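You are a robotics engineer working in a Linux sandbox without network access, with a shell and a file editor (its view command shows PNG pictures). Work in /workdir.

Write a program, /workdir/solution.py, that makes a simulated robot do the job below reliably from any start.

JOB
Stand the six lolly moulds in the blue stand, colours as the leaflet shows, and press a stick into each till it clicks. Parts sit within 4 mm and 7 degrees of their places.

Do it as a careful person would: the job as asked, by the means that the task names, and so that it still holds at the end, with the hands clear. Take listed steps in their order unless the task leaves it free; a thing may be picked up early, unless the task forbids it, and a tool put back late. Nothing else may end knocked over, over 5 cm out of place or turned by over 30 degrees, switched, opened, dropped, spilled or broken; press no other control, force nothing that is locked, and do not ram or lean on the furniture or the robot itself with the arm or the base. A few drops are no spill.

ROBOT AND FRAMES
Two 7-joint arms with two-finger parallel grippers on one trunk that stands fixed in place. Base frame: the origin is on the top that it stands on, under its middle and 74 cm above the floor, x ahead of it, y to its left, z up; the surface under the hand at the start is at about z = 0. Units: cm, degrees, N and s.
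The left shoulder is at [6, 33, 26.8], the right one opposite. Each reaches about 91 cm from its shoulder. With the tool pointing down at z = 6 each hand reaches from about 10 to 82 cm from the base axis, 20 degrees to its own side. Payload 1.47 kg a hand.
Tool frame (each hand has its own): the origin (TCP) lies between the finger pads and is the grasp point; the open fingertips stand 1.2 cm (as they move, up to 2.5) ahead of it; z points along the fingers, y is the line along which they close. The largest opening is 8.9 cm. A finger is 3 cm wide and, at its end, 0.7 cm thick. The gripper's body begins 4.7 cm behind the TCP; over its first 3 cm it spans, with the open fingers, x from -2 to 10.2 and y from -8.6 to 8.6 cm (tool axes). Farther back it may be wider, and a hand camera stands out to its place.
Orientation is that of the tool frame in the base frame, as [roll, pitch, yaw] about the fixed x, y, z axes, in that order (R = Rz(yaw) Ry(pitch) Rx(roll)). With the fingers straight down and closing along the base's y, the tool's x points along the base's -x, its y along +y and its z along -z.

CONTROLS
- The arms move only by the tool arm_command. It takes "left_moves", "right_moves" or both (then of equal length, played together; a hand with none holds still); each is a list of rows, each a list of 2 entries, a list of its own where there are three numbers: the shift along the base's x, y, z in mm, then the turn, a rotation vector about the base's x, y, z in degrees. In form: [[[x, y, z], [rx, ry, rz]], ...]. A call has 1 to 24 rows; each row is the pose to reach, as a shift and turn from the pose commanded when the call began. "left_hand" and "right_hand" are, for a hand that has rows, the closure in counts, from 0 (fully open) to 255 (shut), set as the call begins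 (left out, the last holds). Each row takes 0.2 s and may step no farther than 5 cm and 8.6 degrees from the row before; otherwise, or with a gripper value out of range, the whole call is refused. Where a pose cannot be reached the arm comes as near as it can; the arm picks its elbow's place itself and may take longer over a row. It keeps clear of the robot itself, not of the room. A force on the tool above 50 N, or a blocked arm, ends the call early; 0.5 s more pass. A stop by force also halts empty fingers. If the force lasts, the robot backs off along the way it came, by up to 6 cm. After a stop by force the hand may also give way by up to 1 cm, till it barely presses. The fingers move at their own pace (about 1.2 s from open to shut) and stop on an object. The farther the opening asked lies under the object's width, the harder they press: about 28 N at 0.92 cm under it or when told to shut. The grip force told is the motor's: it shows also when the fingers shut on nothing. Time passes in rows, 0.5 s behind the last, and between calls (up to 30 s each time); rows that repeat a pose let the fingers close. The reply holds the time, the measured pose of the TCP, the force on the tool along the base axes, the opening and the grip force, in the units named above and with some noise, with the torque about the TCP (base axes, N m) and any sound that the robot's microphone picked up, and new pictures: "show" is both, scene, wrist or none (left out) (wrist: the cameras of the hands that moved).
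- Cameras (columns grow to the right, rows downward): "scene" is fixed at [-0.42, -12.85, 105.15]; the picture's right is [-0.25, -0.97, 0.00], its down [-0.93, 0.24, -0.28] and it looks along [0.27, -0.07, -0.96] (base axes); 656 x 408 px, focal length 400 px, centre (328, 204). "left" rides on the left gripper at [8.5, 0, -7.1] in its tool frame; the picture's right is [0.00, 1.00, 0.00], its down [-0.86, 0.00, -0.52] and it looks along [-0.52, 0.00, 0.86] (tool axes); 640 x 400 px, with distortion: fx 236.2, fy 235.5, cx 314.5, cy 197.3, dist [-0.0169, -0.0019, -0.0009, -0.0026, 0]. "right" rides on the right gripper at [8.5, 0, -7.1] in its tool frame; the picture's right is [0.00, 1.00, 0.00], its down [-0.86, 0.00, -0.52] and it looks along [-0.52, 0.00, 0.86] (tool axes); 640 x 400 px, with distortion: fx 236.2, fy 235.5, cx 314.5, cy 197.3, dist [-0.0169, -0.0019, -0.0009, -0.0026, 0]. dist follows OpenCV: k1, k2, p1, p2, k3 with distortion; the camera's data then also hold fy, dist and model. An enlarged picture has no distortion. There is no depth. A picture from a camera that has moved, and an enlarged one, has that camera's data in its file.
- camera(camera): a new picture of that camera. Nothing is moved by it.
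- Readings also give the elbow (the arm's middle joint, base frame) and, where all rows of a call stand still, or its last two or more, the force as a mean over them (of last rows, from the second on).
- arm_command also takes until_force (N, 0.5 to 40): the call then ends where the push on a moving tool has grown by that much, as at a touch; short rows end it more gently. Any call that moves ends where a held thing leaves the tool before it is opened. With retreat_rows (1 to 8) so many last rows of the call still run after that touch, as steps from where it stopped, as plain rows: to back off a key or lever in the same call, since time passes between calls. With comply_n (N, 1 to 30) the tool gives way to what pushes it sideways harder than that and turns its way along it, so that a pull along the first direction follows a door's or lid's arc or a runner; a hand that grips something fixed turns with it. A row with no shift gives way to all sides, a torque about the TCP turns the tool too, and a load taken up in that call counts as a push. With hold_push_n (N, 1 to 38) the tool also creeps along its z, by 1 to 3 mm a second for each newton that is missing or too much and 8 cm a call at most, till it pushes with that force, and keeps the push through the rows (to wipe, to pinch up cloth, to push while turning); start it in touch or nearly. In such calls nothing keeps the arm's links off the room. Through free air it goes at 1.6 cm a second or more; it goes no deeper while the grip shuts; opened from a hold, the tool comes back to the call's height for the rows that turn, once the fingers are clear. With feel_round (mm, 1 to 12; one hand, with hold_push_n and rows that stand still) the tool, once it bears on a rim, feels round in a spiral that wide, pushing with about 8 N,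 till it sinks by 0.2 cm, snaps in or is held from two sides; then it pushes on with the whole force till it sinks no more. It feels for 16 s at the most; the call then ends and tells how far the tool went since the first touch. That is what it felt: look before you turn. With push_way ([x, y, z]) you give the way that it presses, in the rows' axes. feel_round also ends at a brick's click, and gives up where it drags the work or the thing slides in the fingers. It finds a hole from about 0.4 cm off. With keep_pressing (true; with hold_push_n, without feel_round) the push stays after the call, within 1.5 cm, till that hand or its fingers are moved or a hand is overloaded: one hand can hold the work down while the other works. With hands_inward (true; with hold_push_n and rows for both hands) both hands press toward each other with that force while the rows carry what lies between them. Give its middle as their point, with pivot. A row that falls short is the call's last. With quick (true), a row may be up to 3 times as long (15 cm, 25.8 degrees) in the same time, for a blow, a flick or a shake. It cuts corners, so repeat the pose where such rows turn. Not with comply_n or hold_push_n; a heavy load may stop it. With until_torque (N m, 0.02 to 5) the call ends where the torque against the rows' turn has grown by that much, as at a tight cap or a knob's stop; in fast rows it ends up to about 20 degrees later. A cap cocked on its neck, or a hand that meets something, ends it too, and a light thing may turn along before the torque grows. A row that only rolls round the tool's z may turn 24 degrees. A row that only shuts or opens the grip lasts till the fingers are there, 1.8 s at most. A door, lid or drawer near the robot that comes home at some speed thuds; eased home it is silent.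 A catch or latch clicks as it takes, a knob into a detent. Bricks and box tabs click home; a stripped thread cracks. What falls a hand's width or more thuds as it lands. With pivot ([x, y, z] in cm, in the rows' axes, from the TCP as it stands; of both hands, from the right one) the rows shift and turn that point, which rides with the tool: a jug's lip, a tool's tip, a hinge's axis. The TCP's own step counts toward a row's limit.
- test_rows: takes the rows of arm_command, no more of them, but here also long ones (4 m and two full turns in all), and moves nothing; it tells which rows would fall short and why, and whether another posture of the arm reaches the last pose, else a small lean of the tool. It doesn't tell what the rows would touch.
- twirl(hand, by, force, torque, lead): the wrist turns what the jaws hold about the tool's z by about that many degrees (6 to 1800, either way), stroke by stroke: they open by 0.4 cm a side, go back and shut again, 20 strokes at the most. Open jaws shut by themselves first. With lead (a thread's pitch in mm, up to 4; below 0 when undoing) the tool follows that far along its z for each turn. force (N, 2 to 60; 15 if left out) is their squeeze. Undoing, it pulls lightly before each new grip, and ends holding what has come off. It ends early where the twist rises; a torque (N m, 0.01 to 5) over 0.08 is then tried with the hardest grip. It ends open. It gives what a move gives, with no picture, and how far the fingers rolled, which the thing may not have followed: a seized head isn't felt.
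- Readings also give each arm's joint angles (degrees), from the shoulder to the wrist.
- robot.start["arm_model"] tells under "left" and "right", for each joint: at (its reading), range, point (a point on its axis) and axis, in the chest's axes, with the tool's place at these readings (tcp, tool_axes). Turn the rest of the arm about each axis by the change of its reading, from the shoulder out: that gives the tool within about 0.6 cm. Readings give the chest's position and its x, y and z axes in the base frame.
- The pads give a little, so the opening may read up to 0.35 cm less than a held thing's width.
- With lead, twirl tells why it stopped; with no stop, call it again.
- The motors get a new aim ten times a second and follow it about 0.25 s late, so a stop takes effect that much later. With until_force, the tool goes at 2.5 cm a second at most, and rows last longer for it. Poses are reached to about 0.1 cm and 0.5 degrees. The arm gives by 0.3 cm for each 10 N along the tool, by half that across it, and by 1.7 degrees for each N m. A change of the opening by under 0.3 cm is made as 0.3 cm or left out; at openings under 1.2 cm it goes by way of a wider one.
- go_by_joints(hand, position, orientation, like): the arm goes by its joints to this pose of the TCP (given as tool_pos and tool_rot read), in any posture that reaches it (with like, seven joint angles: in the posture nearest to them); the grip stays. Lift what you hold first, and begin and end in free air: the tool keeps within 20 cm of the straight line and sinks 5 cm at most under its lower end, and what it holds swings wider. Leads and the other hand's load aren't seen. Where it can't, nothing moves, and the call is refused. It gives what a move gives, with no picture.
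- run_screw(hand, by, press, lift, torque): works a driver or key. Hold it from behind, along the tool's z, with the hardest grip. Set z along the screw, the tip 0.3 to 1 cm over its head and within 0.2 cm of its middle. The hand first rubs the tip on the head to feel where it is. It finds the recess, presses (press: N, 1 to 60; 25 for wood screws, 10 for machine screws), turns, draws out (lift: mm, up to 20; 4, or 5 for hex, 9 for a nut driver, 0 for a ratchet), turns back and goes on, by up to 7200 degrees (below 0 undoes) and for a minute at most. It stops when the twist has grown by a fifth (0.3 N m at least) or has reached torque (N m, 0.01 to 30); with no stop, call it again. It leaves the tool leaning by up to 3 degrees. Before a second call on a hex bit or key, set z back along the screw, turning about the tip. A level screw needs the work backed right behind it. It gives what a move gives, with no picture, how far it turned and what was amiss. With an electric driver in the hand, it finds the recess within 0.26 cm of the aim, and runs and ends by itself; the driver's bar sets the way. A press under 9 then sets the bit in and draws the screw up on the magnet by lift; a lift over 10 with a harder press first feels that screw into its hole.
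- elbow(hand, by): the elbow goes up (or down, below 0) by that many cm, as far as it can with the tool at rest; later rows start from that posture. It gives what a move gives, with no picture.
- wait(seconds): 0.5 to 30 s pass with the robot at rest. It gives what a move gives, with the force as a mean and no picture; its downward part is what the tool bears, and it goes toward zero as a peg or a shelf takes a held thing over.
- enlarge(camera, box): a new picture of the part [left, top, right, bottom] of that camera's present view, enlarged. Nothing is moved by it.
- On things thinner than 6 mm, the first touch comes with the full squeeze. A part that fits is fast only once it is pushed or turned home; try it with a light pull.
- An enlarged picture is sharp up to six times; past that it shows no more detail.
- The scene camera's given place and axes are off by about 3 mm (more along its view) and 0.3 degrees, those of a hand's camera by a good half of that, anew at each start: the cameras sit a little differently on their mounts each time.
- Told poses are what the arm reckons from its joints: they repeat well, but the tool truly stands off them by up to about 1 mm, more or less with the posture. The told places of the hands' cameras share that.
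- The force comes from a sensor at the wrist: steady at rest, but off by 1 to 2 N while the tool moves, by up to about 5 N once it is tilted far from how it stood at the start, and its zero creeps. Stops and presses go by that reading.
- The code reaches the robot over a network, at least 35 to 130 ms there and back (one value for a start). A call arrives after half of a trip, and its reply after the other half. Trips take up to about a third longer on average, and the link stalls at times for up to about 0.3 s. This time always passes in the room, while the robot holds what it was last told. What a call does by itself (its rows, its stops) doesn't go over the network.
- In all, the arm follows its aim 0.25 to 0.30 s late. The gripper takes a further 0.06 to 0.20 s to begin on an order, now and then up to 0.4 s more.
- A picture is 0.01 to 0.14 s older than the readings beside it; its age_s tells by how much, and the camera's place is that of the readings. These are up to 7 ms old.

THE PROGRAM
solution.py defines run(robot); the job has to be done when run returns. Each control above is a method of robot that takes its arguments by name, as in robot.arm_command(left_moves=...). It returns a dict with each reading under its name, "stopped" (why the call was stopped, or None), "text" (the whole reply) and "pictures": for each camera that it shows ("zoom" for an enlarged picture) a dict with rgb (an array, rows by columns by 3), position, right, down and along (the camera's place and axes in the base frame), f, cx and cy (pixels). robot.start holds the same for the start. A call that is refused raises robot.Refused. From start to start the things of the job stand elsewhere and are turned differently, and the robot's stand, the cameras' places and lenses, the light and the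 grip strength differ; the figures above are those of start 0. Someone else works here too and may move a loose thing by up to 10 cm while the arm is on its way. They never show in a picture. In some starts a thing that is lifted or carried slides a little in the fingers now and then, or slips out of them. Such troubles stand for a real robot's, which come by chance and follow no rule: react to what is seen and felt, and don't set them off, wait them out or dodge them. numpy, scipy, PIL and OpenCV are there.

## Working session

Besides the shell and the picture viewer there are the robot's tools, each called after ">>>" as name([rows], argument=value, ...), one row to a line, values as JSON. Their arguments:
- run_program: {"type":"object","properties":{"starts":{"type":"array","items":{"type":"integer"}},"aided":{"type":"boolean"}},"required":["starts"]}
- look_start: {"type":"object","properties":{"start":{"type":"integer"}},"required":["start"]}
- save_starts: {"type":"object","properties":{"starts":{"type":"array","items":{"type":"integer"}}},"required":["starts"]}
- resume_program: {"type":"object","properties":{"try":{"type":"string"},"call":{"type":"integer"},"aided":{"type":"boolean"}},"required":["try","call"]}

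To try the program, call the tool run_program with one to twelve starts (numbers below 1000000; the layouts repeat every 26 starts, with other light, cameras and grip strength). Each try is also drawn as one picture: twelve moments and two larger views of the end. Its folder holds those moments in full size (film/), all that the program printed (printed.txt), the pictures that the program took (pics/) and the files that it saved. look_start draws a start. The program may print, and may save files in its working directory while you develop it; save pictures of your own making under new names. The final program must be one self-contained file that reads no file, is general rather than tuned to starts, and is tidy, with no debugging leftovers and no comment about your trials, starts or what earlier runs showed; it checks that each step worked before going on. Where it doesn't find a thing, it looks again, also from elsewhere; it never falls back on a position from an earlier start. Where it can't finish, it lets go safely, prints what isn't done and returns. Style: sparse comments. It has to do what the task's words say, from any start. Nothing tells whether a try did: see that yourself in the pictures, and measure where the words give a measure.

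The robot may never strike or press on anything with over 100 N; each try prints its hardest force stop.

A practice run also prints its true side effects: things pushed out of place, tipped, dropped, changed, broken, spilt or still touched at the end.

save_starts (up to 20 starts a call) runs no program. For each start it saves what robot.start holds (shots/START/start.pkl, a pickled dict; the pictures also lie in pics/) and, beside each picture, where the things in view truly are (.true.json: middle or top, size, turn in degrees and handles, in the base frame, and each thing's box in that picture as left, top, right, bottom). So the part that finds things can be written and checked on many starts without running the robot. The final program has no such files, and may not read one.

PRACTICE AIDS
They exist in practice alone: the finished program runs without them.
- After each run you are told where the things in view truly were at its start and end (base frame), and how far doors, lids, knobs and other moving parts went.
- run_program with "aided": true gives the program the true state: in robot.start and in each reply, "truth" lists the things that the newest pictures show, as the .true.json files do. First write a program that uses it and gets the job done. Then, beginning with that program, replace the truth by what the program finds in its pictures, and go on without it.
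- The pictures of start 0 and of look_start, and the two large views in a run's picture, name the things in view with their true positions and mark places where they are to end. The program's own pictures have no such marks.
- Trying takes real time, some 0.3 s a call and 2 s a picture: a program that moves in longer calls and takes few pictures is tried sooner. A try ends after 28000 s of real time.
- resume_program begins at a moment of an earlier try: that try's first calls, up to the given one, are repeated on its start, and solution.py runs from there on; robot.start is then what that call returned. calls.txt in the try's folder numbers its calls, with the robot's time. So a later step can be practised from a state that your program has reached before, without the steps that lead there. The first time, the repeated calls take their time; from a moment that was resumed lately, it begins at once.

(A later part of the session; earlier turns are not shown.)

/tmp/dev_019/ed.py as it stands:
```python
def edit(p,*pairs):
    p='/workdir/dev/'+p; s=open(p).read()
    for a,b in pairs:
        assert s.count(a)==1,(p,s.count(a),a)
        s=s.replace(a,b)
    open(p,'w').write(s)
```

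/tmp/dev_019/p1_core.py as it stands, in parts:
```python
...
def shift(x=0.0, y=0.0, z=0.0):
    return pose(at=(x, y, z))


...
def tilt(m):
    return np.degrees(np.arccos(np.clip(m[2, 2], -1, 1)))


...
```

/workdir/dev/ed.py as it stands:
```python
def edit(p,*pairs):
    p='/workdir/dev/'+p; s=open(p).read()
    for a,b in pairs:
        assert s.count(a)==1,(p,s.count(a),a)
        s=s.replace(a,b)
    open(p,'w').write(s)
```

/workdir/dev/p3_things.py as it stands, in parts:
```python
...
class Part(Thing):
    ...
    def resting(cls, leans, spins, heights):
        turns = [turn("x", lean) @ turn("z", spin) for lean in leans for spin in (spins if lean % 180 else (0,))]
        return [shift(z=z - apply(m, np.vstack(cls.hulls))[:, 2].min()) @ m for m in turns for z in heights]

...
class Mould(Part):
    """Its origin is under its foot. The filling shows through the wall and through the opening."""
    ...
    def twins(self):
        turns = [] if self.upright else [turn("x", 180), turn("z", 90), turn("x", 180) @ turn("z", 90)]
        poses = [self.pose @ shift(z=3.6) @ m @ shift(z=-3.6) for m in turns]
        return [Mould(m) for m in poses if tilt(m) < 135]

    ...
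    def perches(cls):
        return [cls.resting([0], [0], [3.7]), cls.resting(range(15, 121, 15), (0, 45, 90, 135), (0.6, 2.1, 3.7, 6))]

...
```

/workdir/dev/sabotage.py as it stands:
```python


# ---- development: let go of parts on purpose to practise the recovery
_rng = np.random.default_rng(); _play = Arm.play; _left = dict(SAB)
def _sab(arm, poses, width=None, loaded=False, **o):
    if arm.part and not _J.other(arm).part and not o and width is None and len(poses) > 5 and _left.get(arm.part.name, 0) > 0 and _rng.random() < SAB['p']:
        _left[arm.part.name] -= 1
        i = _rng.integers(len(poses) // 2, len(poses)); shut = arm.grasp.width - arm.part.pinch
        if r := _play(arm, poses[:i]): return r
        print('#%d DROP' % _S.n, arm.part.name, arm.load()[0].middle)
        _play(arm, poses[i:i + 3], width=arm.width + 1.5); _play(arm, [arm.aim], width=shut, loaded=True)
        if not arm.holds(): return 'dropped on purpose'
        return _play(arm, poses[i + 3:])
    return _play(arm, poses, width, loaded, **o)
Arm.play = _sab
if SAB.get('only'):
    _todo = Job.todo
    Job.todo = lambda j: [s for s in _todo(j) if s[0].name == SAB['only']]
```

```bash
cd /workdir && cat dev/p5_arm.py
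```

```text
# ---------------------------------------------------------------- the arms

LENS = frame((0, 1, 0), (-0.517, 0, 0.856), (8.5, 0, -7.1))
HOVER = shift(z=12)


def viewpoint(target, distance, yaw, lean):
    """The tool's pose whose camera looks back at the target from this side."""
    eye = target + distance * (np.sin(np.radians(lean)) * ray(yaw) + (0, 0, np.cos(np.radians(lean))))
    return pose(at=eye) @ turn("z", yaw) @ turn("y", lean - 17) @ DOWN @ pose(at=-LENS[:3, 3])


class Linkage:
    """An arm's kinematics, for many postures at a time."""

    def __init__(self, model, chest):
        self.zero = np.array(model["at"], float)
        self.range = np.array(model["range"], float)
        self.axes = np.array([unit(chest[:3, :3] @ axis) for axis in model["axis"]])
        self.points = apply(chest, model["point"])
        self.tcp = chest @ frame(model["tool_axes"][0], model["tool_axes"][2], model["tcp"])
        self.shoulder = self.points[0, :2]
        self.spins = np.zeros((7, 4, 4))
        self.spins[:, :3, :3] = np.cross(np.eye(3), self.axes[:, None])
        self.spins[:, :3, 3] = np.cross(self.points, self.axes)

    def forward(self, joints):
        """The tool's poses, and the joints' axes and places."""
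        angles = np.radians(joints - self.zero)[..., None, None]
        m = np.eye(4) + np.sin(angles) * self.spins + (1 - np.cos(angles)) * (self.spins @ self.spins)
        for k in range(1, 7):
            m[:, k] = m[:, k - 1] @ m[:, k]
        axes, points = ((m[..., :3, :3] @ v[..., None])[..., 0] for v in (self.axes, self.points))
        return m[:, 6] @ self.tcp, axes, points + m[..., :3, 3]

    def solve(self, tools, joints, free=(1,) * 7):
        """Postures near the given ones that reach the poses; NaN where there is none."""
        joints = np.array(joints, float)
        for _ in range(12):
            now, axes, points = self.forward(joints)
            twists = np.cross(now[:, :3, :3], tools[:, :3, :3], axis=1).sum(2) / 2
            errors = np.hstack([(tools - now)[:, :3, 3] / 30, twists])
            if np.abs(errors).max() < 2e-4:
                break
            rates = np.dstack([np.cross(axes, now[:, None, :3, 3] - points) / 30, axes]) * np.reshape(free, (7, 1))
            steps = (rates @ np.linalg.solve(rates.swapaxes(1, 2) @ rates + 1e-3 * np.eye(6), errors[..., None]))[..., 0]
            joints += np.degrees(steps / np.maximum(2 * norm(steps, axis=1, keepdims=True), 1))
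        return np.where(norm(errors, axis=1, keepdims=True) < 0.002, joints, np.nan)

    def upright(self, tools):
        """The postures with the elbow up that reach these poses."""
        out = tools[:, :2, 3] - 22 * tools[:, :2, 2] - self.shoulder
        spin = tools[:, :2, 0] - tools[:, :2, 2] * (tools[:, 2, 0] / (tools[:, 2, 2] - 1.001))[:, None]
        seeds, way = np.tile([0.0, -25, 0, 130, 0, 65, 0], (len(tools), 1)), np.sign(self.axes[0, 2])
        seeds[:, 0], seeds[:, 6] = way * heading(out.T), way * (heading(out.T) - heading(spin.T))
        joints = self.solve(tools, seeds, (1, 1, 0, 1, 1, 1, 1))
        joints[:, 6] = wrap(joints[:, 6])
        return joints

    def track(self, tools, joints):
        """The postures on a way through these poses, or None if a joint would jump or come to its stop."""
        postures = [joints]
        for tool in tools:
            postures.append(self.solve(tool[None], postures[-1:])[0])
            margin = np.minimum(postures[-1] - self.range[:, 0], self.range[:, 1] - postures[-1])
            if not (margin.min() > 1.5 and np.abs(postures[-1] - postures[-2]).max() < 30):
                return None
        return np.array(postures)


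class Arm:
    # the joint angles beyond which a posture counts as strained, and as out of the question
    EASY = np.array([(-100, 100), (-60, 45), (-90, 90), (75, 150), (-80, 80), (38, 125), (-100, 100)])
    LIMITS = np.array([(-150, 150), (-105, 95), (-170, 170), (47, 178), (-150, 150), (6, 165), (-166, 166)])

    def __init__(self, robot, name, readings, scene):
        self.robot, self.name, self.readings, self.scene = robot, name, readings, scene
        self.side = 1 if name == "left" else -1
        chest = pose(np.transpose(readings["chest axes"]), readings["chest position"])
        self.linkage = Linkage(robot.start["arm_model"][name], chest)
        self.shoulder = self.linkage.shoulder
        self.aim = self.tool
        self.mount_error = np.zeros(3)
        self.part = self.grasp = self.in_hand = None
        self.parked = self.clicked = False

    @property
    def tool(self):
        axes = Rotation.from_euler("xyz", self.readings[self.name + "_tool_rot"], degrees=True)
        return pose(axes.as_matrix(), self.readings[self.name + "_tool_pos"])

    @property
    def width(self):
        return self.readings[self.name + "_width"]

    @property
    def joints(self):
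        return np.array(self.readings[self.name + "_joint angles"], float)

    def bearing(self, m):
        return heading(m[:2, 3] - self.shoulder)

    def radius(self, m):
        return norm(m[:2, 3] - self.shoulder)

    def polar(self, bearing, radius, height, lean=0, yaw=0):
        return flat(*(self.shoulder + radius * ray(bearing)[:2]), bearing + yaw, height) @ turn("y", -lean) @ DOWN

    def headroom(self, postures):
        """How much nearer each posture could come to the leaflet, the wall or the other arm's shoulder."""
        tools, _, points = self.linkage.forward(postures)
        links = np.concatenate([points[:, 2:], (tools @ shift(z=-8))[:, None, :3, 3]], axis=1)
        apart = norm(links[..., :2] - self.shoulder * (1, -1), axis=2).min(1)
        return np.minimum(self.scene.headroom(points[:, 2:]), apart - 20.8)

    def strains(self, tools):
        """A cost for each pose, which grows near the joints' stops, a straight wrist or elbow, and the wall."""
        tools = np.reshape(tools, (-1, 4, 4))
        costs = np.full(len(tools), np.inf)
        near = norm(tools[:, :2, 3] - 22 * tools[:, :2, 2] - self.shoulder, axis=1) < 70
        if near.any():
            postures = self.linkage.upright(tools[near])
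            beyond = ((postures[..., None] - self.EASY) / (self.LIMITS - self.EASY)).reshape(len(postures), -1)
            beyond = np.maximum(np.column_stack([beyond, 1 - self.headroom(postures) / 3]), 0)
            costs[near] = np.where((beyond < 1).all(1), 2 * (beyond ** 3).sum(1), np.inf)
        return costs

    def strains_up(self, tools):
        """The same for a way up from each pose."""
        return np.maximum(self.strains(tools), self.strains(HOVER @ tools))

    def swing(self, start, goal, pull=0):
        """The poses of an even sweep of all joints, drawn towards the shoulder by so much."""
        a, b = self.linkage.solve(start[None], [self.joints]), self.linkage.upright(goal[None])
        if np.isnan(a + b).any():
            return []
        t = np.linspace(0, 1, 200)[:, None]
        t -= 0.06 * np.sin(2 * np.pi * t)
        tools = self.linkage.forward(a + (b - a) * t)[0]
        outward = tools[:, :2, 3] - self.shoulder
        tools[:, :2, 3] -= pull * np.sin(np.pi * t) * outward / norm(outward, axis=1, keepdims=True)
        steps = np.diff(tools, axis=0)
        pace = max(norm(steps[:, :3, 3], axis=1).max() / (3.8 if self.part else 4.7),
                   np.degrees(norm(steps[:, :3, :3], axis=(1, 2)).max() / 2 ** 0.5) / 8.0, 1 / 199)
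        return [*tools[199:0:-max(int(1 / pace), 1)][:0:-1], goal]

    def manages(self, poses):
        """Whether the arm gets through the poses within its stops and with its links clear of the room."""
        postures = self.linkage.track(poses, self.joints)
        if postures is None:
            return False
        room = self.headroom(postures)
        return room.min() > min(0, room[0] - 0.5)

    def reaches(self, poses):
        some = poses[::-1][::len(poses) // 24 + 1][::-1]
        return "fall short" not in self.robot.test_rows(**self.moves(some))["text"]

    def unwind(self, is_clear):
        """Brings a shoulder that has wound up back to the upright posture, if there is room for that."""
        tool = self.tool
        goal = self.linkage.upright(tool[None])[0]
        if abs(self.joints[2]) < 30 or np.isnan(goal).any():
            return
        postures = np.linspace(self.joints, goal, 7)
        if self.headroom(postures)[1:].min() > 0 and all(map(is_clear, self.linkage.forward(postures)[0])):
            angles = Rotation.from_matrix(tool[:3, :3]).as_euler("xyz", degrees=True)
            with suppress(self.robot.Refused):
                self.readings.update(self.robot.go_by_joints(
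                    hand=self.name, position=tool[:3, 3].tolist(), orientation=angles.tolist(), like=goal.tolist()))
            self.aim = self.tool

    def moves(self, poses):
        rows, last = [], np.zeros(3)
        for m in poses:
            short = Rotation.from_matrix(m[:3, :3] @ self.aim[:3, :3].T).as_rotvec(degrees=True)
            last = min(short, short * (1 - 360 / max(norm(short), 1e-9)), key=lambda way: norm(way - last))
            rows.append([(10 * (m[:3, 3] - self.aim[:3, 3])).tolist(), last.tolist()])
        return {self.name + "_moves": rows}

    def play(self, poses, width=None, loaded=False, **options):
        """Moves through the poses. Returns why it stopped early, or None."""
        if width is not None:
            options[self.name + "_hand"] = int(np.clip(round(255 * (1 - width / 8.95)), 0, 255))
        self.parked = False
        for first in range(0, len(poses), 21):
            part = poses[first:first + 21]
            reply = self.robot.arm_command(**self.moves(part), **options)
            self.readings.update(reply)
            self.clicked |= bool(re.search(r"heard:.*(snap|click)", reply["text"]))
            short = not loaded and (gap(part[-1], self.tool) > 0.6 or angle_between(part[-1], self.tool) > 3)
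            if reply["stopped"] or short:
                self.aim = self.tool
                if self.part and not self.holds():
                    return f"the {self.part.name} has left the hand"
                return reply["stopped"] or "the arm fell short"
            self.aim = part[-1] if loaded else blend(part[-1], self.tool, 0.3)
        return None

    def follow(self, poses, **options):
        if reason := self.play(poses, **options):
            raise Setback(reason)

    def line(self, goal, step=3.5, **options):
        return self.play(straight(self.aim, goal, step), **options)

    def grip(self, width):
        self.play([self.aim], width=width, loaded=True)

    def grips(self):
        return self.readings[self.name + "_finger_force"] > 4 and self.width > 0.15

    def holds(self):
        return self.part is not None and self.grips() and self.width > 0.7 * self.grasp.width

    def load(self):
        """The held part where it is now."""
        if self.part:
            self.part.pose = self.tool @ self.in_hand
        return [self.part] if self.part else []

    def bulk(self, width):
        boxes = hand_boxes(max(width, self.width))
        if self.part:
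            points = apply(self.in_hand, np.vstack(self.part.hulls))
            low, high = points.min(0), points.max(0)
            boxes = np.vstack([boxes, (low[0], high[0], 0, max(high[1], -low[1]), low[2], high[2])])
        return boxes

    def look(self, points=None, margin=0.0):
        """A view of these points and a margin round them, or else of everything."""
        lens = self.robot.start["pictures"][self.name]
        size = np.array(lens["rgb"].shape[1::-1])
        low, high = (0, 0), size
        if points is not None:
            local = apply(inv(self.tool @ LENS), points)
            uv = np.vstack([lens["f"] * (local[:, :2] + d) / np.maximum(local[:, 2:], 1) for d in (margin, -margin)])
            uv += lens["cx"], lens["cy"]
            low = np.clip(uv.min(0), 0, size - 110)
            high = np.clip(uv.max(0), low + 110, size)
        reply = self.robot.enlarge(camera=self.name, box=[int(v) for v in (*low, *high)])
        return View(reply["pictures"]["zoom"], self.tool, self.width).corrected(self.mount_error)
```

```bash
cd /workdir && sed -n 1,290p dev/p6_job.py
```

```text
# ---------------------------------------------------------------- the job

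# bearing, radius, height, lean and yaw of the tool for a look across the table
FIRST_LOOKS = {"left": [(-45, 30, 40, 12, 15), (-45, 34, 38, 52, 0)],
               "right": [(-40, 34, 39, 15, 30), (0, 34, 39, 50, 0), (35, 40, 39, 50, -10), (45, 40, 39, 15, -35)]}
FURTHER_LOOKS = {"left": [(-20, 22, 40, 25, 40), (-60, 30, 40, 0, -60)],
                 "right": [(-75, 30, 39, 25, 0), (-20, 30, 39, 0, 110), (20, 26, 39, 30, 0), (60, 34, 39, 0, -120)]}
BACK_OFF = shift(z=-9)


def crowding(room):
    """The cost of so little room beside the hand."""
    return np.inf if room < -0.25 else 2 * max(0.8 - room, 0) + 10 * max(0.3 - room, 0)


def clusters(spots):
    while spots:
        group = spots[:1]
        for _ in range(3):
            group = [s for s in spots if norm((s - np.mean(group, 0))[:2]) < 24]
        spots = [s for s in spots if not any(s is g for g in group)]
        yield group


def takes(held, width, options, then=()):
    """Yields (cost, grasp), best first, for the options that a hand at this pose on a part leaves to the other.

    Where grasps are given that are to come then, it has to leave room for one of these in turn.
    """
    def apart(a, b):
        return np.degrees(np.arccos(np.clip(a[:3, 2] @ b[:3, 2], -1, 1)))

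    def surcharge(grasp):
        boxes = hand_boxes(grasp.opening)
        room = clearance(grasp.pose, boxes, cloud, 2.0)
        if room > 0.3 and then:
            room = min(room, max((clearance(grasp.pose, boxes, hand, 2.0) for last, hand in later
                                  if 70 < apart(grasp.pose, last.pose) < 122), default=0))
        return max(1.5 - room, 0) if room > 0.3 else np.inf

    cloud = np.vstack([Hand(held, w).cloud for w in (width, width + 1.7)])
    later = [(last, Hand(last.pose, last.opening).cloud) for last in then]
    return cheapest([(cost + abs(apart(g.pose, held) - 95) / 40, g) for g, cost in options.items()
                     if 58 < apart(g.pose, held) < 128], surcharge, priced=True)


class Job:
    def __init__(self, robot):
        readings = dict(robot.start)
        self.scene = Scene()
        self.arms = [Arm(robot, name, readings, self.scene) for name in ("left", "right")]
        self.troubles = (Setback, robot.Refused)
        self.steps = [(kind, k) for kind in (Mould, Stick) for k in range(6)]
        self.flavours = {}
        self.stale = set()
        self.leads = {Mould: [], Stick: []}
        self.misses = []
        self.snags = Counter()
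        self.finishes = {}

    def other(self, arm):
        return self.arms[arm is self.arms[0]]

    def todo(self):
        return [(kind, k) for kind, k in self.steps if k not in self.scene.done[kind]]

    # ---- getting about

    def obstacles(self, *skip):
        return np.vstack([thing.cloud for thing in self.scene.things(*skip)])

    def route(self, arm, goal, width=0.0, onward=None):
        """A clear way to the goal from which the arm can also go straight onward, or None."""
        other = self.other(arm)
        cloud = np.vstack([self.obstacles()] + [t.cloud for t in [Hand(other.tool, other.width), *other.load()]])
        boxes = arm.bulk(width)
        floor = both_halves(boxes)

        def room(m):
            return min(clearance(m, boxes, cloud, arriving=False), apply(m, floor)[:, 2].min() - 1)

        def is_clear(m):
            return room(m) > min(margin, first - 0.3 + gap(m, arm.aim) / 5, last - 0.3 + gap(m, goal) / 5)

        if (last := room(goal)) < 0.3 or arm.strains(goal)[0] == np.inf:
            return None
        arm.unwind(lambda m: room(m) > 1.5)
        first, refusals = room(arm.aim), 0
        beyond = [] if onward is None else straight(goal, onward, 2.5)
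        for margin, height, pull in itertools.product((2.5, 1.1), (0, 19, 23, 27, 33, 40), (0, 8, 16, -8)):
            a, b = (shift(z=max(height - m[2, 3], 0)) @ m for m in (arm.aim, goal))
            sweep = arm.swing(a, b, pull)
            path = straight(arm.aim, a) + sweep + straight(b, goal)
            if sweep and all(map(is_clear, path)) and arm.manages(path + beyond):
                if arm.reaches(path + beyond):
                    return path
                if (refusals := refusals + 1) == 3:
                    break
        return None

    def travel(self, arm, goals, width=None, onward=None):
        """Goes to the first of the goals that there is a way to, and tells whether there was one."""
        for goal in goals:
            if path := self.route(arm, goal, width or 0.0, onward):
                arm.follow(path, width=width)
                return True
        return False

    def park(self, arm):
        if not arm.parked:
            bearings, radius = ((25, 0, -15, -35), 22) if arm.side > 0 else ((-60, -35, -80, -10), 30)
            arm.parked = self.travel(arm, (arm.polar(bearing, radius, 39) for bearing in bearings))

    # ---- looking

    def sweep(self, looks):
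        views = {}
        for arm in self.arms:
            if self.scene.leaflet:
                self.park(self.other(arm))
            views[arm] = [arm.look() for look in looks[arm.name] if self.travel(arm, [arm.polar(*look)], OPEN)]
            if arm.side > 0 and not self.scene.leaflet:
                self.travel(arm, [arm.polar(-15, 20, 40)])
        return views

    def survey(self):
        scene = self.scene
        for arm in self.arms:
            high = shift(z=max(38 - arm.aim[2, 3], 0)) @ arm.aim
            near = pose(high[:3, :3], arm.polar(arm.bearing(high), 28, high[2, 3])[:3, 3])
            arm.play(straight(arm.aim, high) + straight(high, near), width=OPEN)
        views = []
        for arm, own in self.sweep(FIRST_LOOKS).items():
            arm.mount_error = mount_error(own or [arm.look()])
            views += [view.corrected(arm.mount_error) for view in own]
        if not scene.find_fixtures(views):
            views += sum(self.sweep(FURTHER_LOOKS).values(), [])
            if not scene.find_fixtures(views):
                raise Setback("the leaflet or the stand is not to be seen")
        self.read_leaflet()
        for kind in (Mould, Stick):
            self.leads[kind] = scene.spots(kind, views)
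            self.search(kind)
        if not scene.learn_flavours():
            raise Setback("three pairs of moulds are not to be seen")

    def read_leaflet(self):
        """Learns which colour each step sets and which column it ends in."""
        leaflet, arm = self.scene.leaflet, self.arms[1]
        for aside, radius in ((0, 32), (15, 28), (-15, 28), (0, 22)):
            if not self.travel(arm, [arm.polar(arm.bearing(leaflet.pose) + aside, radius, 38, 50, -aside)], OPEN):
                continue
            view = arm.look(apply(leaflet.pose, Leaflet.loops[0]))
            clear = refine(leaflet, [view], [], (0.5, 0.5, 0.2, 0.5, 0.5, 1.5), (0.6, 0.4, 0.3)) > 0.3
            spots = apply(leaflet.pose, np.vstack([Leaflet.step_icons, Leaflet.finished_row]))
            if clear and view.sees(spots).all():
                hues = np.reshape([hue([view], spot + lattice(slab(0.5, 0.5, 0, 0), 0.25)) for spot in spots], (2, 3))
                if np.diff(np.sort(hues)).min() > 10 and np.abs(np.diff(np.sort(hues), axis=0)).max() < 20:
                    by_step, by_column = hues.argsort().argsort().tolist()
                    self.flavours = {k: by_column[k % 3] for k in range(6)}
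                    self.steps[:6] = [(Mould, by_column.index(f) + row) for f in by_step for row in (0, 3)]
                    return
        raise Setback("the leaflet cannot be read")

    def look_around(self, area, sides):
        """Close views of an area from several sides."""
        box = corners((*area, 1, 8))
        middle, views = pose(at=box.mean(0)), []
        for arm in sorted(self.arms, key=lambda a: a.radius(middle) + 18 * (a.side > 0)):
            self.park(self.other(arm))
            for yaw, lean in sides[::-1 if arm.joints[6] * arm.side > 0 else 1]:
                tries = (34, 0, lean), (38, 25, lean), (38, -25, lean), (38, 0, -lean / 2 - 5)
                goals = (viewpoint(middle[:3, 3], far, arm.bearing(middle) + yaw + d, slant) for far, d, slant in tries)
                if self.travel(arm, goals, OPEN):
                    views.append(arm.look(box))
            if len(views) > 1:
                break
        return views

    def search(self, kind):
        """Finds the parts of a kind that aren't in place yet, starting where they were last seen."""
        scene = self.scene
        spots = [part.middle for part in scene.loose[kind]] + self.leads[kind]
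        for looks in (FIRST_LOOKS, FURTHER_LOOKS, None):
            for group in clusters(spots):
                if views := self.look_around(around(group, 7), kind.sides):
                    scene.follow_fixtures(kind, views, group)
                    scene.find_parts(kind, views, around(group, 12))
            if looks is None or not scene.missing(kind):
                break
            views = sum(self.sweep(looks).values(), [])
            scene.follow_stand(views)
            spots = scene.spots(kind, views)
        self.leads[kind] = []
        self.stale.discard(kind)

    def fit_held(self, arm, view, cover=()):
        """Measures how the part sits in the hand."""
        if not arm.holds():
            raise Setback(f"the {arm.part.name} has left the hand")
        part, = arm.load()
        things = self.scene.things() + list(cover)
        evidence = Evidence([view], type(part), cover)
        spread = (0.6, 0.12, 0.6) + ((1.5, 12, 2) if arm.grasp.site == "top" else (8, 15, 8))
        pivot = shift(z=1.3)
        slides = [pivot @ turn("y", a) @ inv(pivot) @ shift(x, 0, z)
                  for a, x, z in itertools.product((0, 20, -20, 45, -45), (0, 1, -1), (0, 1.2))]
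        for group in (slides[:1], slides):
            guesses = [type(part)(arm.tool @ slide @ arm.in_hand) for slide in group]
            for guess in guesses:
                guess.agreement = refine(guess, [view], things, spread, (0.6, 0.35, 0.2, 0.1, 0.07), arm.tool[:3, :3])
            best = max(guesses, key=lambda g: g.agreement * evidence.support(g))
            if best.agreement > 0.38:
                break
        if best.agreement < 0.2 or evidence.support(best) < 1.5:
            raise Setback(f"the {part.name} is not to be seen in the hand")
        arm.in_hand = inv(arm.tool) @ best.pose
        arm.load()

    # ---- picking up

    def pick_options(self, parts):
        """Yields (arm, part, grasp) for taking one of the parts, best first."""
        scene, options, clouds = self.scene, [], {}
        for part in parts:
            cloud = self.obstacles(part)
            clouds[part] = cloud[norm(cloud[:, :2] - part.middle[:2], axis=1) < 32]
            raised = np.vstack([part.cloud[::5] + (0, 0, z) for z in (1, 2, 3.5, 5)])
            buried = sum(other.distance(raised).min() < -0.1 for other in scene.loose[type(part)] if other is not part)
            grasps = [g for g in part.grasps() if part.pose[2, :3] @ g.pose[:3, 2] < -0.55]
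            tools = part.pose @ np.reshape([g.pose for g in grasps], (-1, 4, 4))
            costs = np.array([g.cost + (180 - tilt(m)) / 25 for g, m in zip(grasps, tools)])
            costs += 4 * buried - 9 * scene.on_stand(part)
            for miss in self.misses:
                costs += 2.5 * ((norm((tools - miss)[:, :3, 3], axis=1) < 2) & (tools[:, :3, 0] @ miss[:3, 0] > 0.8))
            for arm in self.arms:
                for grasp, cost in zip(grasps, costs + arm.strains_up(tools) + 0.3 * arm.parked):
                    options.append((cost + min(self.finishes[arm].get(grasp, 5), 5), (arm, part, grasp)))
        for arm, part, grasp in cheapest(options, lambda o: crowding(self.room(o[1], o[2], clouds[o[1]]))):
            if (grasp in self.finishes[arm] or part.stands_from(grasp)
                    or self.next_grasps(arm, type(part), grasp.settled, grasp.width, 1)):
                yield arm, part, grasp

    def room(self, part, grasp, cloud):
        tool = part.pose @ grasp.pose
        shut, wide = hand_boxes(grasp.width), hand_boxes(grasp.opening)
        tips, body = apply(tool, both_halves([*shut[:2], *wide[:2]])), apply(tool, both_halves(wide[2:]))
        above = min(3 * (tips[:, 2].min() - self.scene.floor(tips)) - 0.1, body[:, 2].min() - 1.2)
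        return min(clearance(tool, wide, cloud, 1.0), above)

    def seize(self, parts):
        """Closes a hand on one of the parts and returns that arm."""
        tried = []
        for arm, part, grasp in itertools.islice(self.pick_options(parts), 150):
            tool = part.pose @ grasp.pose
            if any(a is arm and gap(m, tool) < 2 and angle_between(m, tool) < 12 for a, m in tried):
                continue
            self.park(self.other(arm))
            routes = (self.route(arm, tool @ shift(z=-back), grasp.opening, tool) for back in (8, 13))
            if path := next(filter(None, routes), None):
                break
            tried.append((arm, tool))
        else:
            raise Setback(f"there is no way to take a {parts[0].name}")
        arm.follow(path, width=grasp.opening)
        if not self.scene.follow_part(part, arm.look(part.cloud, 6)):
            self.misses.append(tool)
            raise Setback(f"the {part.name} no longer lies as it did")
        cloud, finishes = self.obstacles(part), self.finishes[arm]
        alike = [g for g in part.grasps() if g.site == grasp.site and (g in finishes) == (grasp in finishes)
                 and g.pose[:3, 2] @ grasp.pose[:3, 2] > 0.95 and g.pose[:3, 0] @ grasp.pose[:3, 0] > 0.9]
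        costs = [g.cost + finishes.get(g, 0) + angle_between(g.pose, grasp.pose) / 30 for g in alike]
        costs += arm.strains([part.pose @ g.pose for g in alike])
        grasp = next(cheapest(zip(costs, alike), lambda g: crowding(self.room(part, g, cloud))), None)
        if grasp is None:
            self.misses.append(tool)
            raise Setback(f"there is no room for the fingers at the {part.name}")
        self.close_on(arm, part, grasp, gap(arm.aim, part.pose @ grasp.pose))
        self.scene.loose[type(part)].remove(part)
        return arm

    def close_on(self, arm, part, grasp, back):
        tool = part.pose @ grasp.pose
        ready = tool @ shift(z=-back)
        arm.follow(straight(arm.aim, ready, 1.0) + [ready], width=grasp.opening)
        if arm.line(tool, 0.5, until_force=6):
            if gap(arm.tool, tool) > 0.4:
                self.misses.append(tool)
```

```bash
cd /workdir && sed -n 290,560p dev/p6_job.py; cat build.sh brief.sh
```

```text
                self.misses.append(tool)
                arm.line(ready)
                raise Setback(f"the fingers met something on their way to the {part.name}")
            arm.line(arm.aim @ shift(z=-0.15))
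        arm.grip(grasp.width - part.pinch)
        arm.part, arm.grasp, arm.in_hand = part, grasp, inv(arm.tool) @ tool @ inv(grasp.settled)
        if not arm.holds() or arm.width > grasp.width + 0.4:
            self.misses.append(tool)
            self.release(arm)
            raise Setback(f"the fingers missed the {part.name}")

    def lift(self, arm):
        free, up = (shift(z=z) @ arm.aim for z in (1.5, max(12 - arm.load()[0].lowest, 7)))
        arm.follow(straight(arm.aim, free, 0.5) + straight(free, up, 1.5))

    def release(self, arm):
        arm.grip(max(arm.grasp.opening, arm.width + 1.2))
        arm.part = None
        free = arm.aim @ shift(z=-3)
        arm.play(straight(arm.aim, free, 1.0) + straight(free, arm.aim @ BACK_OFF))

    # ---- from hand to hand

    def next_grasps(self, giver, kind, held, width, count):
        """The best (cost, grasp) for the other hand: those that finish the step, else those that lead there."""
        own, others = ({g: g.cost + cost for g, cost in self.finishes[arm].items()} for arm in (giver, self.other(giver)))
        standing = {g: g.cost + 4 for g in kind.grasps() if kind.stands_from(g)}
        found = list(itertools.islice(takes(held, width, standing | others), count))
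        if len(found) < count:
            finishes = own or others
            between = {g: g.cost + 4 for g in kind.grasps() if g.site not in ("top", "handle") and g.square}
            then = sorted(finishes, key=finishes.get)[:4]
            found += itertools.islice(takes(held, width, between, then), count - len(found))
        return found

    def meetings(self, giver, grasp):
        """Poses of the held part, with their costs, in which both hands reach it, leaning towards each other."""
        hands = {giver: inv(giver.in_hand), self.other(giver): grasp.pose}
        left, right = (hands[arm] for arm in self.arms)
        own = inv(frame(right[:3, 2] - left[:3, 2], right[:3, 2] + left[:3, 2], (left[:3, 3] + right[:3, 3]) / 2))
        places, costs = [], []
        for x, y, z, yaw, lean in itertools.product((25, 32, 39), (-14, -7, 0, 7, 14), (13, 21),
                                                    (0, 22, -22, 44, -44), (0, 22, -22)):
            places.append(flat(x, y, yaw, z) @ turn("y", lean) @ turn("z", 90) @ DOWN @ own)
            costs.append(abs(x - 32) / 30 + abs(y) / 30 + (z - 13) / 12 + abs(yaw) / 80 + abs(lean) / 80
                         + max(22 - norm((x, y) - self.scene.stand.pose[:2, 3]), 0) / 10)
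        for arm, hand in hands.items():
            costs += np.maximum(*(arm.strains(np.array(places) @ m) for m in (hand, hand @ BACK_OFF)))
        return zip(costs, places)

    def hand_over(self, giver):
        """Passes the part to the other hand. Returns the arm that then holds it."""
        taker, part, cloud = self.other(giver), giver.part, self.obstacles()
        self.park(taker)

        def surcharge(plan):
            grasp, place = plan
            rooms = (clearance(place @ inv(giver.in_hand), giver.bulk(6.0), cloud),
                     clearance(place @ grasp.pose, hand_boxes(grasp.opening), cloud))
            return 0 if min(rooms) > 3 else np.inf

        grasps = self.next_grasps(giver, type(part), inv(giver.in_hand), giver.width, 16)
        plans = [(cost + more, (grasp, place)) for more, grasp in grasps for cost, place in self.meetings(giver, grasp)]
        for grasp, place in itertools.islice(cheapest(plans, surcharge), 0, 60, 4):
            goal = place @ inv(giver.in_hand)
            if self.travel(giver, [goal], onward=goal @ BACK_OFF):
                tool = giver.load()[0].pose @ grasp.pose
                if self.travel(taker, [tool @ BACK_OFF], grasp.opening, tool):
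                    break
        else:
            raise Setback(f"there is no way to hand the {part.name} over")
        hand = Hand(giver.tool, giver.width)
        self.fit_held(giver, taker.look(part.cloud, 2.5), [hand])
        now = part.pose @ grasp.pose
        if gap(now, tool) > 2.5 or clearance(now, hand_boxes(grasp.opening), hand.cloud) < 0.2:
            return giver
        self.close_on(taker, part, grasp, gap(taker.aim, now))
        self.release(giver)
        self.park(giver)
        return taker

    # ---- putting in place

    def placings(self, arm, kind, k, grasps):
        """The (cost, grasp, tool's pose) with which the arm can put a part so held into seat k, best first."""
        seat = self.scene.seat(kind, k)
        cloud = np.vstack([t.cloud for t in self.scene.things() if norm((t.pose - seat)[:2, 3]) > 2])
        cloud = cloud[norm(cloud[:, :2] - seat[:2, 3], axis=1) < 25]
        ways = [(g, seat @ m @ g.settled) for g in grasps if g.site == "top" for m in (np.eye(4), HALF_TURN)]
        tools = np.reshape([tool for _, tool in ways], (-1, 4, 4))
        found = [(strain + crowding(clearance(tool, hand_boxes(grasp.opening), cloud, 1.0) - 0.3), grasp, tool)
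                 for (grasp, tool), strain in zip(ways, arm.strains_up(tools)) if strain < np.inf]
        found = [(cost + 2 * self.snags[arm, kind, k], grasp, tool) for cost, grasp, tool in found if cost < 10]
        return sorted(found, key=lambda way: way[0])

    def ways_in(self, arm, k):
        return self.placings(arm, type(arm.part), k, [replace(arm.grasp, settled=inv(arm.in_hand))])

    def aim_at(self, arm, k):
        """Hovers over seat k and returns the tool's pose that puts the held part there."""
        scene, part = self.scene, arm.part
        kind = type(part)
        for _ in range(4):
            seat = scene.seat(kind, k)
            ways = sorted(self.ways_in(arm, k), key=lambda way: way[0] + angle_between(way[2], arm.aim) / 400)
            if not any(self.travel(arm, [HOVER @ tool], onward=tool) for _, _, tool in ways):
                self.snags[arm, kind, k] += 1
                raise Setback(f"there is no way to put the {part.name} in")
            view = arm.look(np.vstack([scene.stand.cloud, arm.load()[0].cloud, seat[:3, 3]]), 1)
            self.fit_held(arm, view)
            if not scene.follow_stand([view], [part]):
                arm.line(shift(z=10) @ arm.aim)
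                if not scene.follow_stand([arm.look()], arm.load()):
                    raise Setback("the stand is not where it was")
            elif gap(seat, scene.seat(kind, k)) < 1.5 and angle_between(nearer_flip(seat, part.pose), part.pose) < 8:
                seat = scene.seat(kind, k)
                if kind is Stick:
                    if not (mould := scene.seen_in_seat(Mould, k, view, [part])):
                        raise Setback("the mould is not to be seen in its socket")
                    seat = mould.pose @ Stick.seat
                return nearer_flip(seat, part.pose) @ inv(arm.in_hand)
        raise Setback(f"the {part.name} does not stay in line with its place")

    def insert(self, arm, k):
        kind = type(arm.part)
        for _ in range(3):
            goal = self.aim_at(arm, k)
            above = shift(z=arm.aim[2, 3] - goal[2, 3]) @ goal
            arm.follow(straight(arm.aim, above, 1.0) + straight(above, shift(z=kind.depth + 2.5) @ goal, 1.5))
            if not arm.line(shift(z=0.8) @ goal, 0.42, until_force=5):
                arm.line(shift(z=-0.8) @ goal, 0.08, until_force=4, loaded=True)
            if not arm.clicked and (abs(arm.tool[2, 3] - goal[2, 3]) > kind.short or not arm.holds()):
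                self.fit_held(arm, arm.look(arm.load()[0].cloud, 2.5))
            height = (arm.load()[0].pose - self.scene.seat(kind, k))[2, 3]
            if arm.clicked or -0.7 < height < kind.short:
                return
            arm.line(above, 1.5)
        raise Setback(f"the {kind.name} does not go in")

    def press(self, arm):
        """Pushes ever harder till the stick clicks. Between the pushes it is let go, to settle in the opening."""
        poised = arm.aim
        for n, force in enumerate((13, 24, 32, 39)):
            if n and not arm.clicked:
                arm.grip(arm.grasp.opening)
                arm.line(shift(z=min(arm.aim[2, 3] - poised[2, 3], 0)) @ poised)
                arm.grip(0)
            if not arm.clicked:
                arm.line(shift(z=-2.0) @ arm.aim, 0.1, until_force=force, loaded=True)
        self.release(arm)
        if not arm.clicked:
            raise Setback("the stick did not click")

    def confirm(self, arm, kind, k):
        scene = self.scene
        view = arm.look(np.vstack([scene.stand.cloud, kind(scene.seat(kind, k)).cloud]), 1)
        scene.follow_stand([view], [kind(scene.seat(kind, k))])
        if not scene.seen_in_seat(kind, k, view):
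            raise Setback(f"the {kind.name} is not to be seen in its place")
        scene.done[kind].add(k)

    def put_down(self, arm):
        """Sets what the hand holds on a bare patch of the table, within reach of both arms."""
        part, cloud = arm.part, self.obstacles()
        self.park(self.other(arm))
        tool = pose(inv(arm.in_hand)[:3, :3]) if part.stands_from(arm.grasp) else DOWN
        height = max(-apply(tool @ arm.in_hand, np.vstack(part.hulls))[:, 2].min(), fingertip(arm.width))
        low = np.vstack([cloud[cloud[:, 2] < 20][::5], *(t.pose[:3, 3] for t in self.scene.trays.values())])[:, :2]
        goals, costs = [], []
        for x, y in itertools.product(range(14, 50, 3), range(-21, 22, 3)):
            cost = max(10 - norm(low - (x, y), axis=1).min(), 0) + max(a.radius(shift(x, y)) for a in self.arms) / 15
            goals += [flat(x, y, yaw, height) @ tool for yaw in range(0, 360, 90)]
            costs += [cost] * 4
        for index in np.argsort(costs + arm.strains_up(goals))[:40]:
            if self.travel(arm, [HOVER @ goals[index]], onward=goals[index]):
                break
        if not arm.line(shift(z=height + 2 - arm.aim[2, 3]) @ arm.aim, 0.6, until_force=5):
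            arm.line(shift(z=-3) @ arm.aim, 0.15, until_force=3, loaded=True)
        self.leads[type(part)].append(arm.load()[0].middle)
        self.stale.add(type(part))
        self.release(arm)

    # ---- the whole

    def do_step(self, kind, k):
        """Fills seat k, or else puts a part down where it is easier to take for that."""
        scene = self.scene
        if kind in self.stale:
            self.search(kind)
        fitting = [p for p in scene.loose[kind] if kind is Stick or scene.flavour(p) == self.flavours[k]]
        there = [p for p in scene.loose[kind] if norm((p.cloud - scene.seat(kind, k)[:3, 3])[:, :2], axis=1).min() < 2.5]
        parts = there or [p for p in fitting if kind is Mould or not any(scene.sits(p, j, 3) for j in range(6))]
        if not parts:
            raise Setback(f"no {kind.name} for this place is to be seen")
        if kind is Mould and parts[0] in fitting and scene.sits(parts[0], k):
            scene.loose[kind].remove(parts[0])
            scene.done[kind].add(k)
            return
        self.finishes = {arm: {grasp: cost for cost, grasp, _ in self.placings(arm, kind, k, kind.grasps())[::-1]}
                         for arm in self.arms}
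        for arm in self.arms:
            arm.clicked = False
        arm = self.seize(parts)
        if not (kind is Stick and scene.sits(arm.part, k, 3)):
            self.lift(arm)
            for _ in range(6):
                if not arm.part.stands_from(arm.grasp) and not self.ways_in(arm, k):
                    arm = self.hand_over(arm)
            if arm.part not in fitting or not self.ways_in(arm, k):
                self.put_down(arm)
                return
            self.insert(arm, k)
        self.leads[kind].append(scene.seat(kind, k)[:3, 3])
        if kind is Stick:
            self.press(arm)
        else:
            self.release(arm)
        self.confirm(arm, kind, k)
        self.leads[kind].pop()

    def let_go(self):
        for arm in self.arms:
            if arm.part:
                arm.grip(None)
                if arm.grips():
                    self.put_down(arm)
                else:
                    self.leads[type(arm.part)].append(arm.load()[0].middle)
                    arm.part = None

    def attempt(self, action, *details, times=1):
        """Tells whether the action went through."""
        for _ in range(times):
            try:
                action(*details)
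                return True
            except self.troubles as trouble:
                print(f"Setback: {trouble}.")
        return False

    def work(self):
        if self.attempt(self.survey, times=2):
            failures = Counter()
            while sum(failures.values()) < 32:
                steps = [(kind, k) for kind, k in self.todo()
                         if failures[kind, k] < 10 and (kind is Mould or k in self.scene.done[Mould])]
                if not steps:
                    break
                kind, k = min(steps, key=lambda step: (step[0] is Stick, failures[step] // 5))
                if not self.attempt(self.do_step, kind, k):
                    self.stale.add(kind)
                    self.attempt(self.let_go, times=3)
                failures[kind, k] += k not in self.scene.done[kind]
        for arm in self.arms:
            self.attempt(self.park, arm, times=2)


def run(robot):
    job = Job(robot)
    job.work()
    for kind, k in job.todo():
        print(f"Not done: the {kind.name} in the {('back', 'front')[k // 3]} row, {('left', 'middle', 'right')[k % 3]}.")
#!/bin/bash
# build.sh | build.sh final | build.sh "dict(mould=3,stick=0,p=.3,only='mould')"
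cd /workdir; cat dev/p[0-9]*.py > solution.py; [ "$1" = final ] || cat dev/debug.py >> solution.py
if [ -n "$1" -a "$1" != final ]; then echo "SAB = $1" >> solution.py; cat dev/sabotage.py >> solution.py; fi
python -c "import solution" && wc -l solution.py
#!/bin/bash
for d in "$@"; do echo "== $d: real slips $(grep -c 'left the tool' $d/log.txt), drops $(grep -c DROP $d/log.txt), snaps $(grep -c snap $d/log.txt), refusals $(grep -c 'fall short' $d/log.txt)"; grep -E "Setback|CRASH|Error|False|None$|uf (5|6) |nudge|Not done" $d/log.txt | grep -v -E "on purpose|has left|no longer lies|done .* False" | cut -c1-130 | uniq -c | head -${N:-10}; done
```

```bash
cd /workdir && cp -r dev /tmp/dev_024 && python - <<'E'
exec(open('dev/ed.py').read())
edit('p3_things.py',
("""        return [cls.resting([0], [0], [3.7]), cls.resting(range(15, 121, 15), (0, 45, 90, 135), (0.6, 2.1, 3.7, 6))]""",
"""        return [cls.resting([0], [0], (3.7, 8.8)),
                cls.resting(range(15, 121, 15), (0, 45, 90, 135), (0.6, 2.1, 3.7, 6, 8.8)),
                cls.resting((140, 160, 180), (0, 90), (0.6, 3.7))]"""),
("""        poses = [self.pose @ shift(z=3.6) @ m @ shift(z=-3.6) for m in turns]
        return [Mould(m) for m in poses if tilt(m) < 135]""",
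"""        return [Mould(self.pose @ shift(z=3.6) @ m @ shift(z=-3.6)) for m in turns]"""))
E
cat /tmp/m2.py; cat dev/lib.py | head -80; ls runs | tail -30
```

```text
exec(open('/tmp/m1.py').read().split("if __name__")[0])
def redo(d,ns,kind,area=None):
    L=runlog(d); vs=[V(L[n]) for n in ns]; sc=scene_of(L[ns[-1]]); sc.hues=np.array([-20,55,80]); t0=time.time()
    T=[t for t in L[ns[-1]]['truth'] if t['name'].endswith('lolly '+kind.name)]
    sc.find_parts(kind,vs,area or around(np.array([t['centre'] for t in T]),10)); print(d,ns,'%.0fs'%(time.time()-t0))
    for p in sc.loose[kind]:
        t=min(T,key=lambda t:norm(p.middle-t['centre']))
        print('  ',xyyaw(p.pose),'s%.1f q%.2f'%(getattr(p,'support',0),getattr(p,'agreement',0)),'err',p.middle-t['centre'],'%.0f'%(tilt(p.pose)-t['tilt']))
    return sc,vs
if __name__=='__main__':
    redo('020_start3',(77,81,84),Mould); redo('020_start1',(79,82,85),Mould)
import glob,sys,os
sys.path.insert(0,'/workdir/dev')
for _f in sorted(glob.glob('/workdir/dev/p[0-9]*.py')):
    exec(compile(open(_f).read(),_f,'exec'))
from data import *
from sheet import sheet
from PIL import Image
import time
def views(d,*tags):
    if 'mount' not in d: d['mount']={h:mount_error([View(l['pic'],l['tool'],l['width']) for l in d['log'] if l['tag']=='far' and l['hand']==h]) for h in ('left','right')}
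    return [View(l['pic'],l['tool'],l['width']).corrected(d['mount'][l['hand']]) for l in d['log'] if l['tag'] in tags]
def draw(v,things,occ=(),k=1,col=(255,0,0)):
    im=cv2.resize(np.uint8(v.rgb),None,fx=k,fy=k,interpolation=cv2.INTER_CUBIC)
    for t in things:
        p=np.vstack([e[0] for e in t.contours(v)+t.creases(v)]); p=p[v.sees(p,[o for o in occ if o is not t or t.loops])]
        for u in (v.project(p)+.5)*k-.5: cv2.circle(im,tuple(np.int32(np.rint(u*8))),6,col,-1,shift=3)
    return im
def crop(v,im,pt,r,k=1):
    u=(v.project(np.array(pt))+.5)*k; r=r*v.scale(np.array(pt))*k
    return cv2.getRectSubPix(im,(int(3.2*r),int(2*r)),tuple(map(float,u)))
def xyyaw(m): return np.round([*m[:3,3],heading(m[:3,0]),tilt(m)],2)
np.set_printoptions(precision=2,suppress=True,linewidth=160)
import pickle
def runlog(d):
    L=pickle.load(open(glob.glob('/workdir/runs/'+d+'*/log.pkl')[0] if '_start' not in d else '/workdir/runs/'+d+'/log.pkl','rb'))
    return {l['n']:l for l in L}
def V(l):
    p=dict(l['pic']); p['rgb']=cv2.imdecode(p['rgb'],1)[...,::-1]
    return View(p,l['tool'],l['width'])
def things_of(l): return [globals()[n](m) for n,m in l['things']]
def held_of(l): return [globals()[p](t@ih) for t,w,p,ih in l['arms'] if p]
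def grey(m): return np.uint8(np.repeat(np.clip(m,0,1)[...,None]*255,3,2))
def save(ims,name,cols=2,w=640):
    ims=[cv2.resize(i,(w,int(w*i.shape[0]/i.shape[1])),interpolation=cv2.INTER_AREA) for i in ims]
    h=max(i.shape[0] for i in ims); rows=(len(ims)+cols-1)//cols
    S=np.zeros((rows*h,cols*w,3),np.uint8)
    for k,i in enumerate(ims): S[k//cols*h:k//cols*h+i.shape[0],k%cols*w:k%cols*w+w]=i
    Image.fromarray(S).save('/workdir/viz/'+name+'.png')
018_start13
018_start14
019_start15
019_start20
019_start24
019_start27
019_start29
019_start30
019_start32
019_start33
020_start1
020_start15
020_start2
020_start20
020_start3
020_start4
021_start10
021_start11
021_start5
021_start6
021_start7
021_start9
022_start11
023_start15
024_start0
024_start12
024_start13
024_start14
024_start25
024_start8
```

```bash
cd /workdir && cat /tmp/m1.py | head -30; grep -n -E "find|DROP|Setback|loose" runs/024_start8/log.txt | head -50 | cut -c1-200
```

```text
exec(open('/workdir/dev/lib.py').read())
def scene_of(l):
    sc=Scene()
    for t in things_of(l):
        if isinstance(t,Leaflet): sc.leaflet=t; sc.fixed+=[t,Wall(t.pose)]
        elif isinstance(t,Stand): sc.stand=t
        elif isinstance(t,StickTray): sc.trays[Stick]=t
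        elif isinstance(t,Tray): sc.trays[Mould]=t
    for t in things_of(l):
        if isinstance(t,Part):
            k=[k for k in range(6) if gap(sc.seat(type(t),k),t.pose)<1e-3]
            (sc.done[type(t)].add(k[0]) if k else sc.loose[type(t)].append(t))
    return sc
if __name__=='__main__':
  ims=[]
  for d,ns in (('019_start15',(84,87,90)),('019_start15',(96,99,102)),('019_start20',(96,99,102)),('019_start20',(110,113,116))):
    L=runlog(d); vs=[V(L[n]) for n in ns]; sc=scene_of(L[ns[-1]]); t0=time.time()
    sc.find_parts(Mould,vs,(10,53,-22,19)); print(d,time.time()-t0)
    for p in sc.loose[Mould]:
        tw=p.twins()
        for g in tw: g.agreement=refine(g,vs,sc.things(p),g.spread,(0.6,0.4,0.25,0.15))
        ev=sc.evidence(Mould,vs,p)
        print(xyyaw(p.pose),p.middle,'s%.1f q%.2f'%(p.support,p.agreement),'%.0f'%p.shade,['s%.1f q%.2f'%(ev.support(g),g.agreement) for g in tw])
    ims.append(draw(vs[1],sc.loose[Mould],sc.things(),2))
  save(ims,'a',2,700)
26:#84 DROP mould [33.39 -1.85 13.04]
27:Setback: dropped on purpose.
63:#164 DROP mould [ 36.1  -32.1   17.62]
64:Setback: dropped on purpose.
73:#194 DROP mould [ 33.24 -28.52  16.81]
74:Setback: dropped on purpose.
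80:Setback: the mould no longer lies as it did.
86:Setback: the mould no longer lies as it did.
92:Setback: the mould no longer lies as it did.
98:Setback: the mould no longer lies as it did.
104:Setback: the mould no longer lies as it did.
111:#280 DROP mould [ 32.86 -29.01  17.15]
112:Setback: dropped on purpose.
130:Setback: there is no way to take a mould.
135:Setback: there is no room for the fingers at the mould.
139:Setback: there is no way to take a mould.
143:Setback: there is no way to take a mould.
148:Setback: the mould no longer lies as it did.
173:#422 DROP stick [ 33.33 -46.08  13.47]
175:Setback: dropped on purpose.
183:#448 DROP stick [ 33.57 -46.62   9.93]
185:Setback: dropped on purpose.
213:Setback: the stick does not go in.
246:Setback: the stick does not go in.
277:Setback: the stick does not go in.
336:Setback: the stick does not go in.
365:Setback: the stick does not go in.
392:Setback: the stick does not go in.
421:Setback: the stick does not go in.
448:Setback: the stick does not go in.
```

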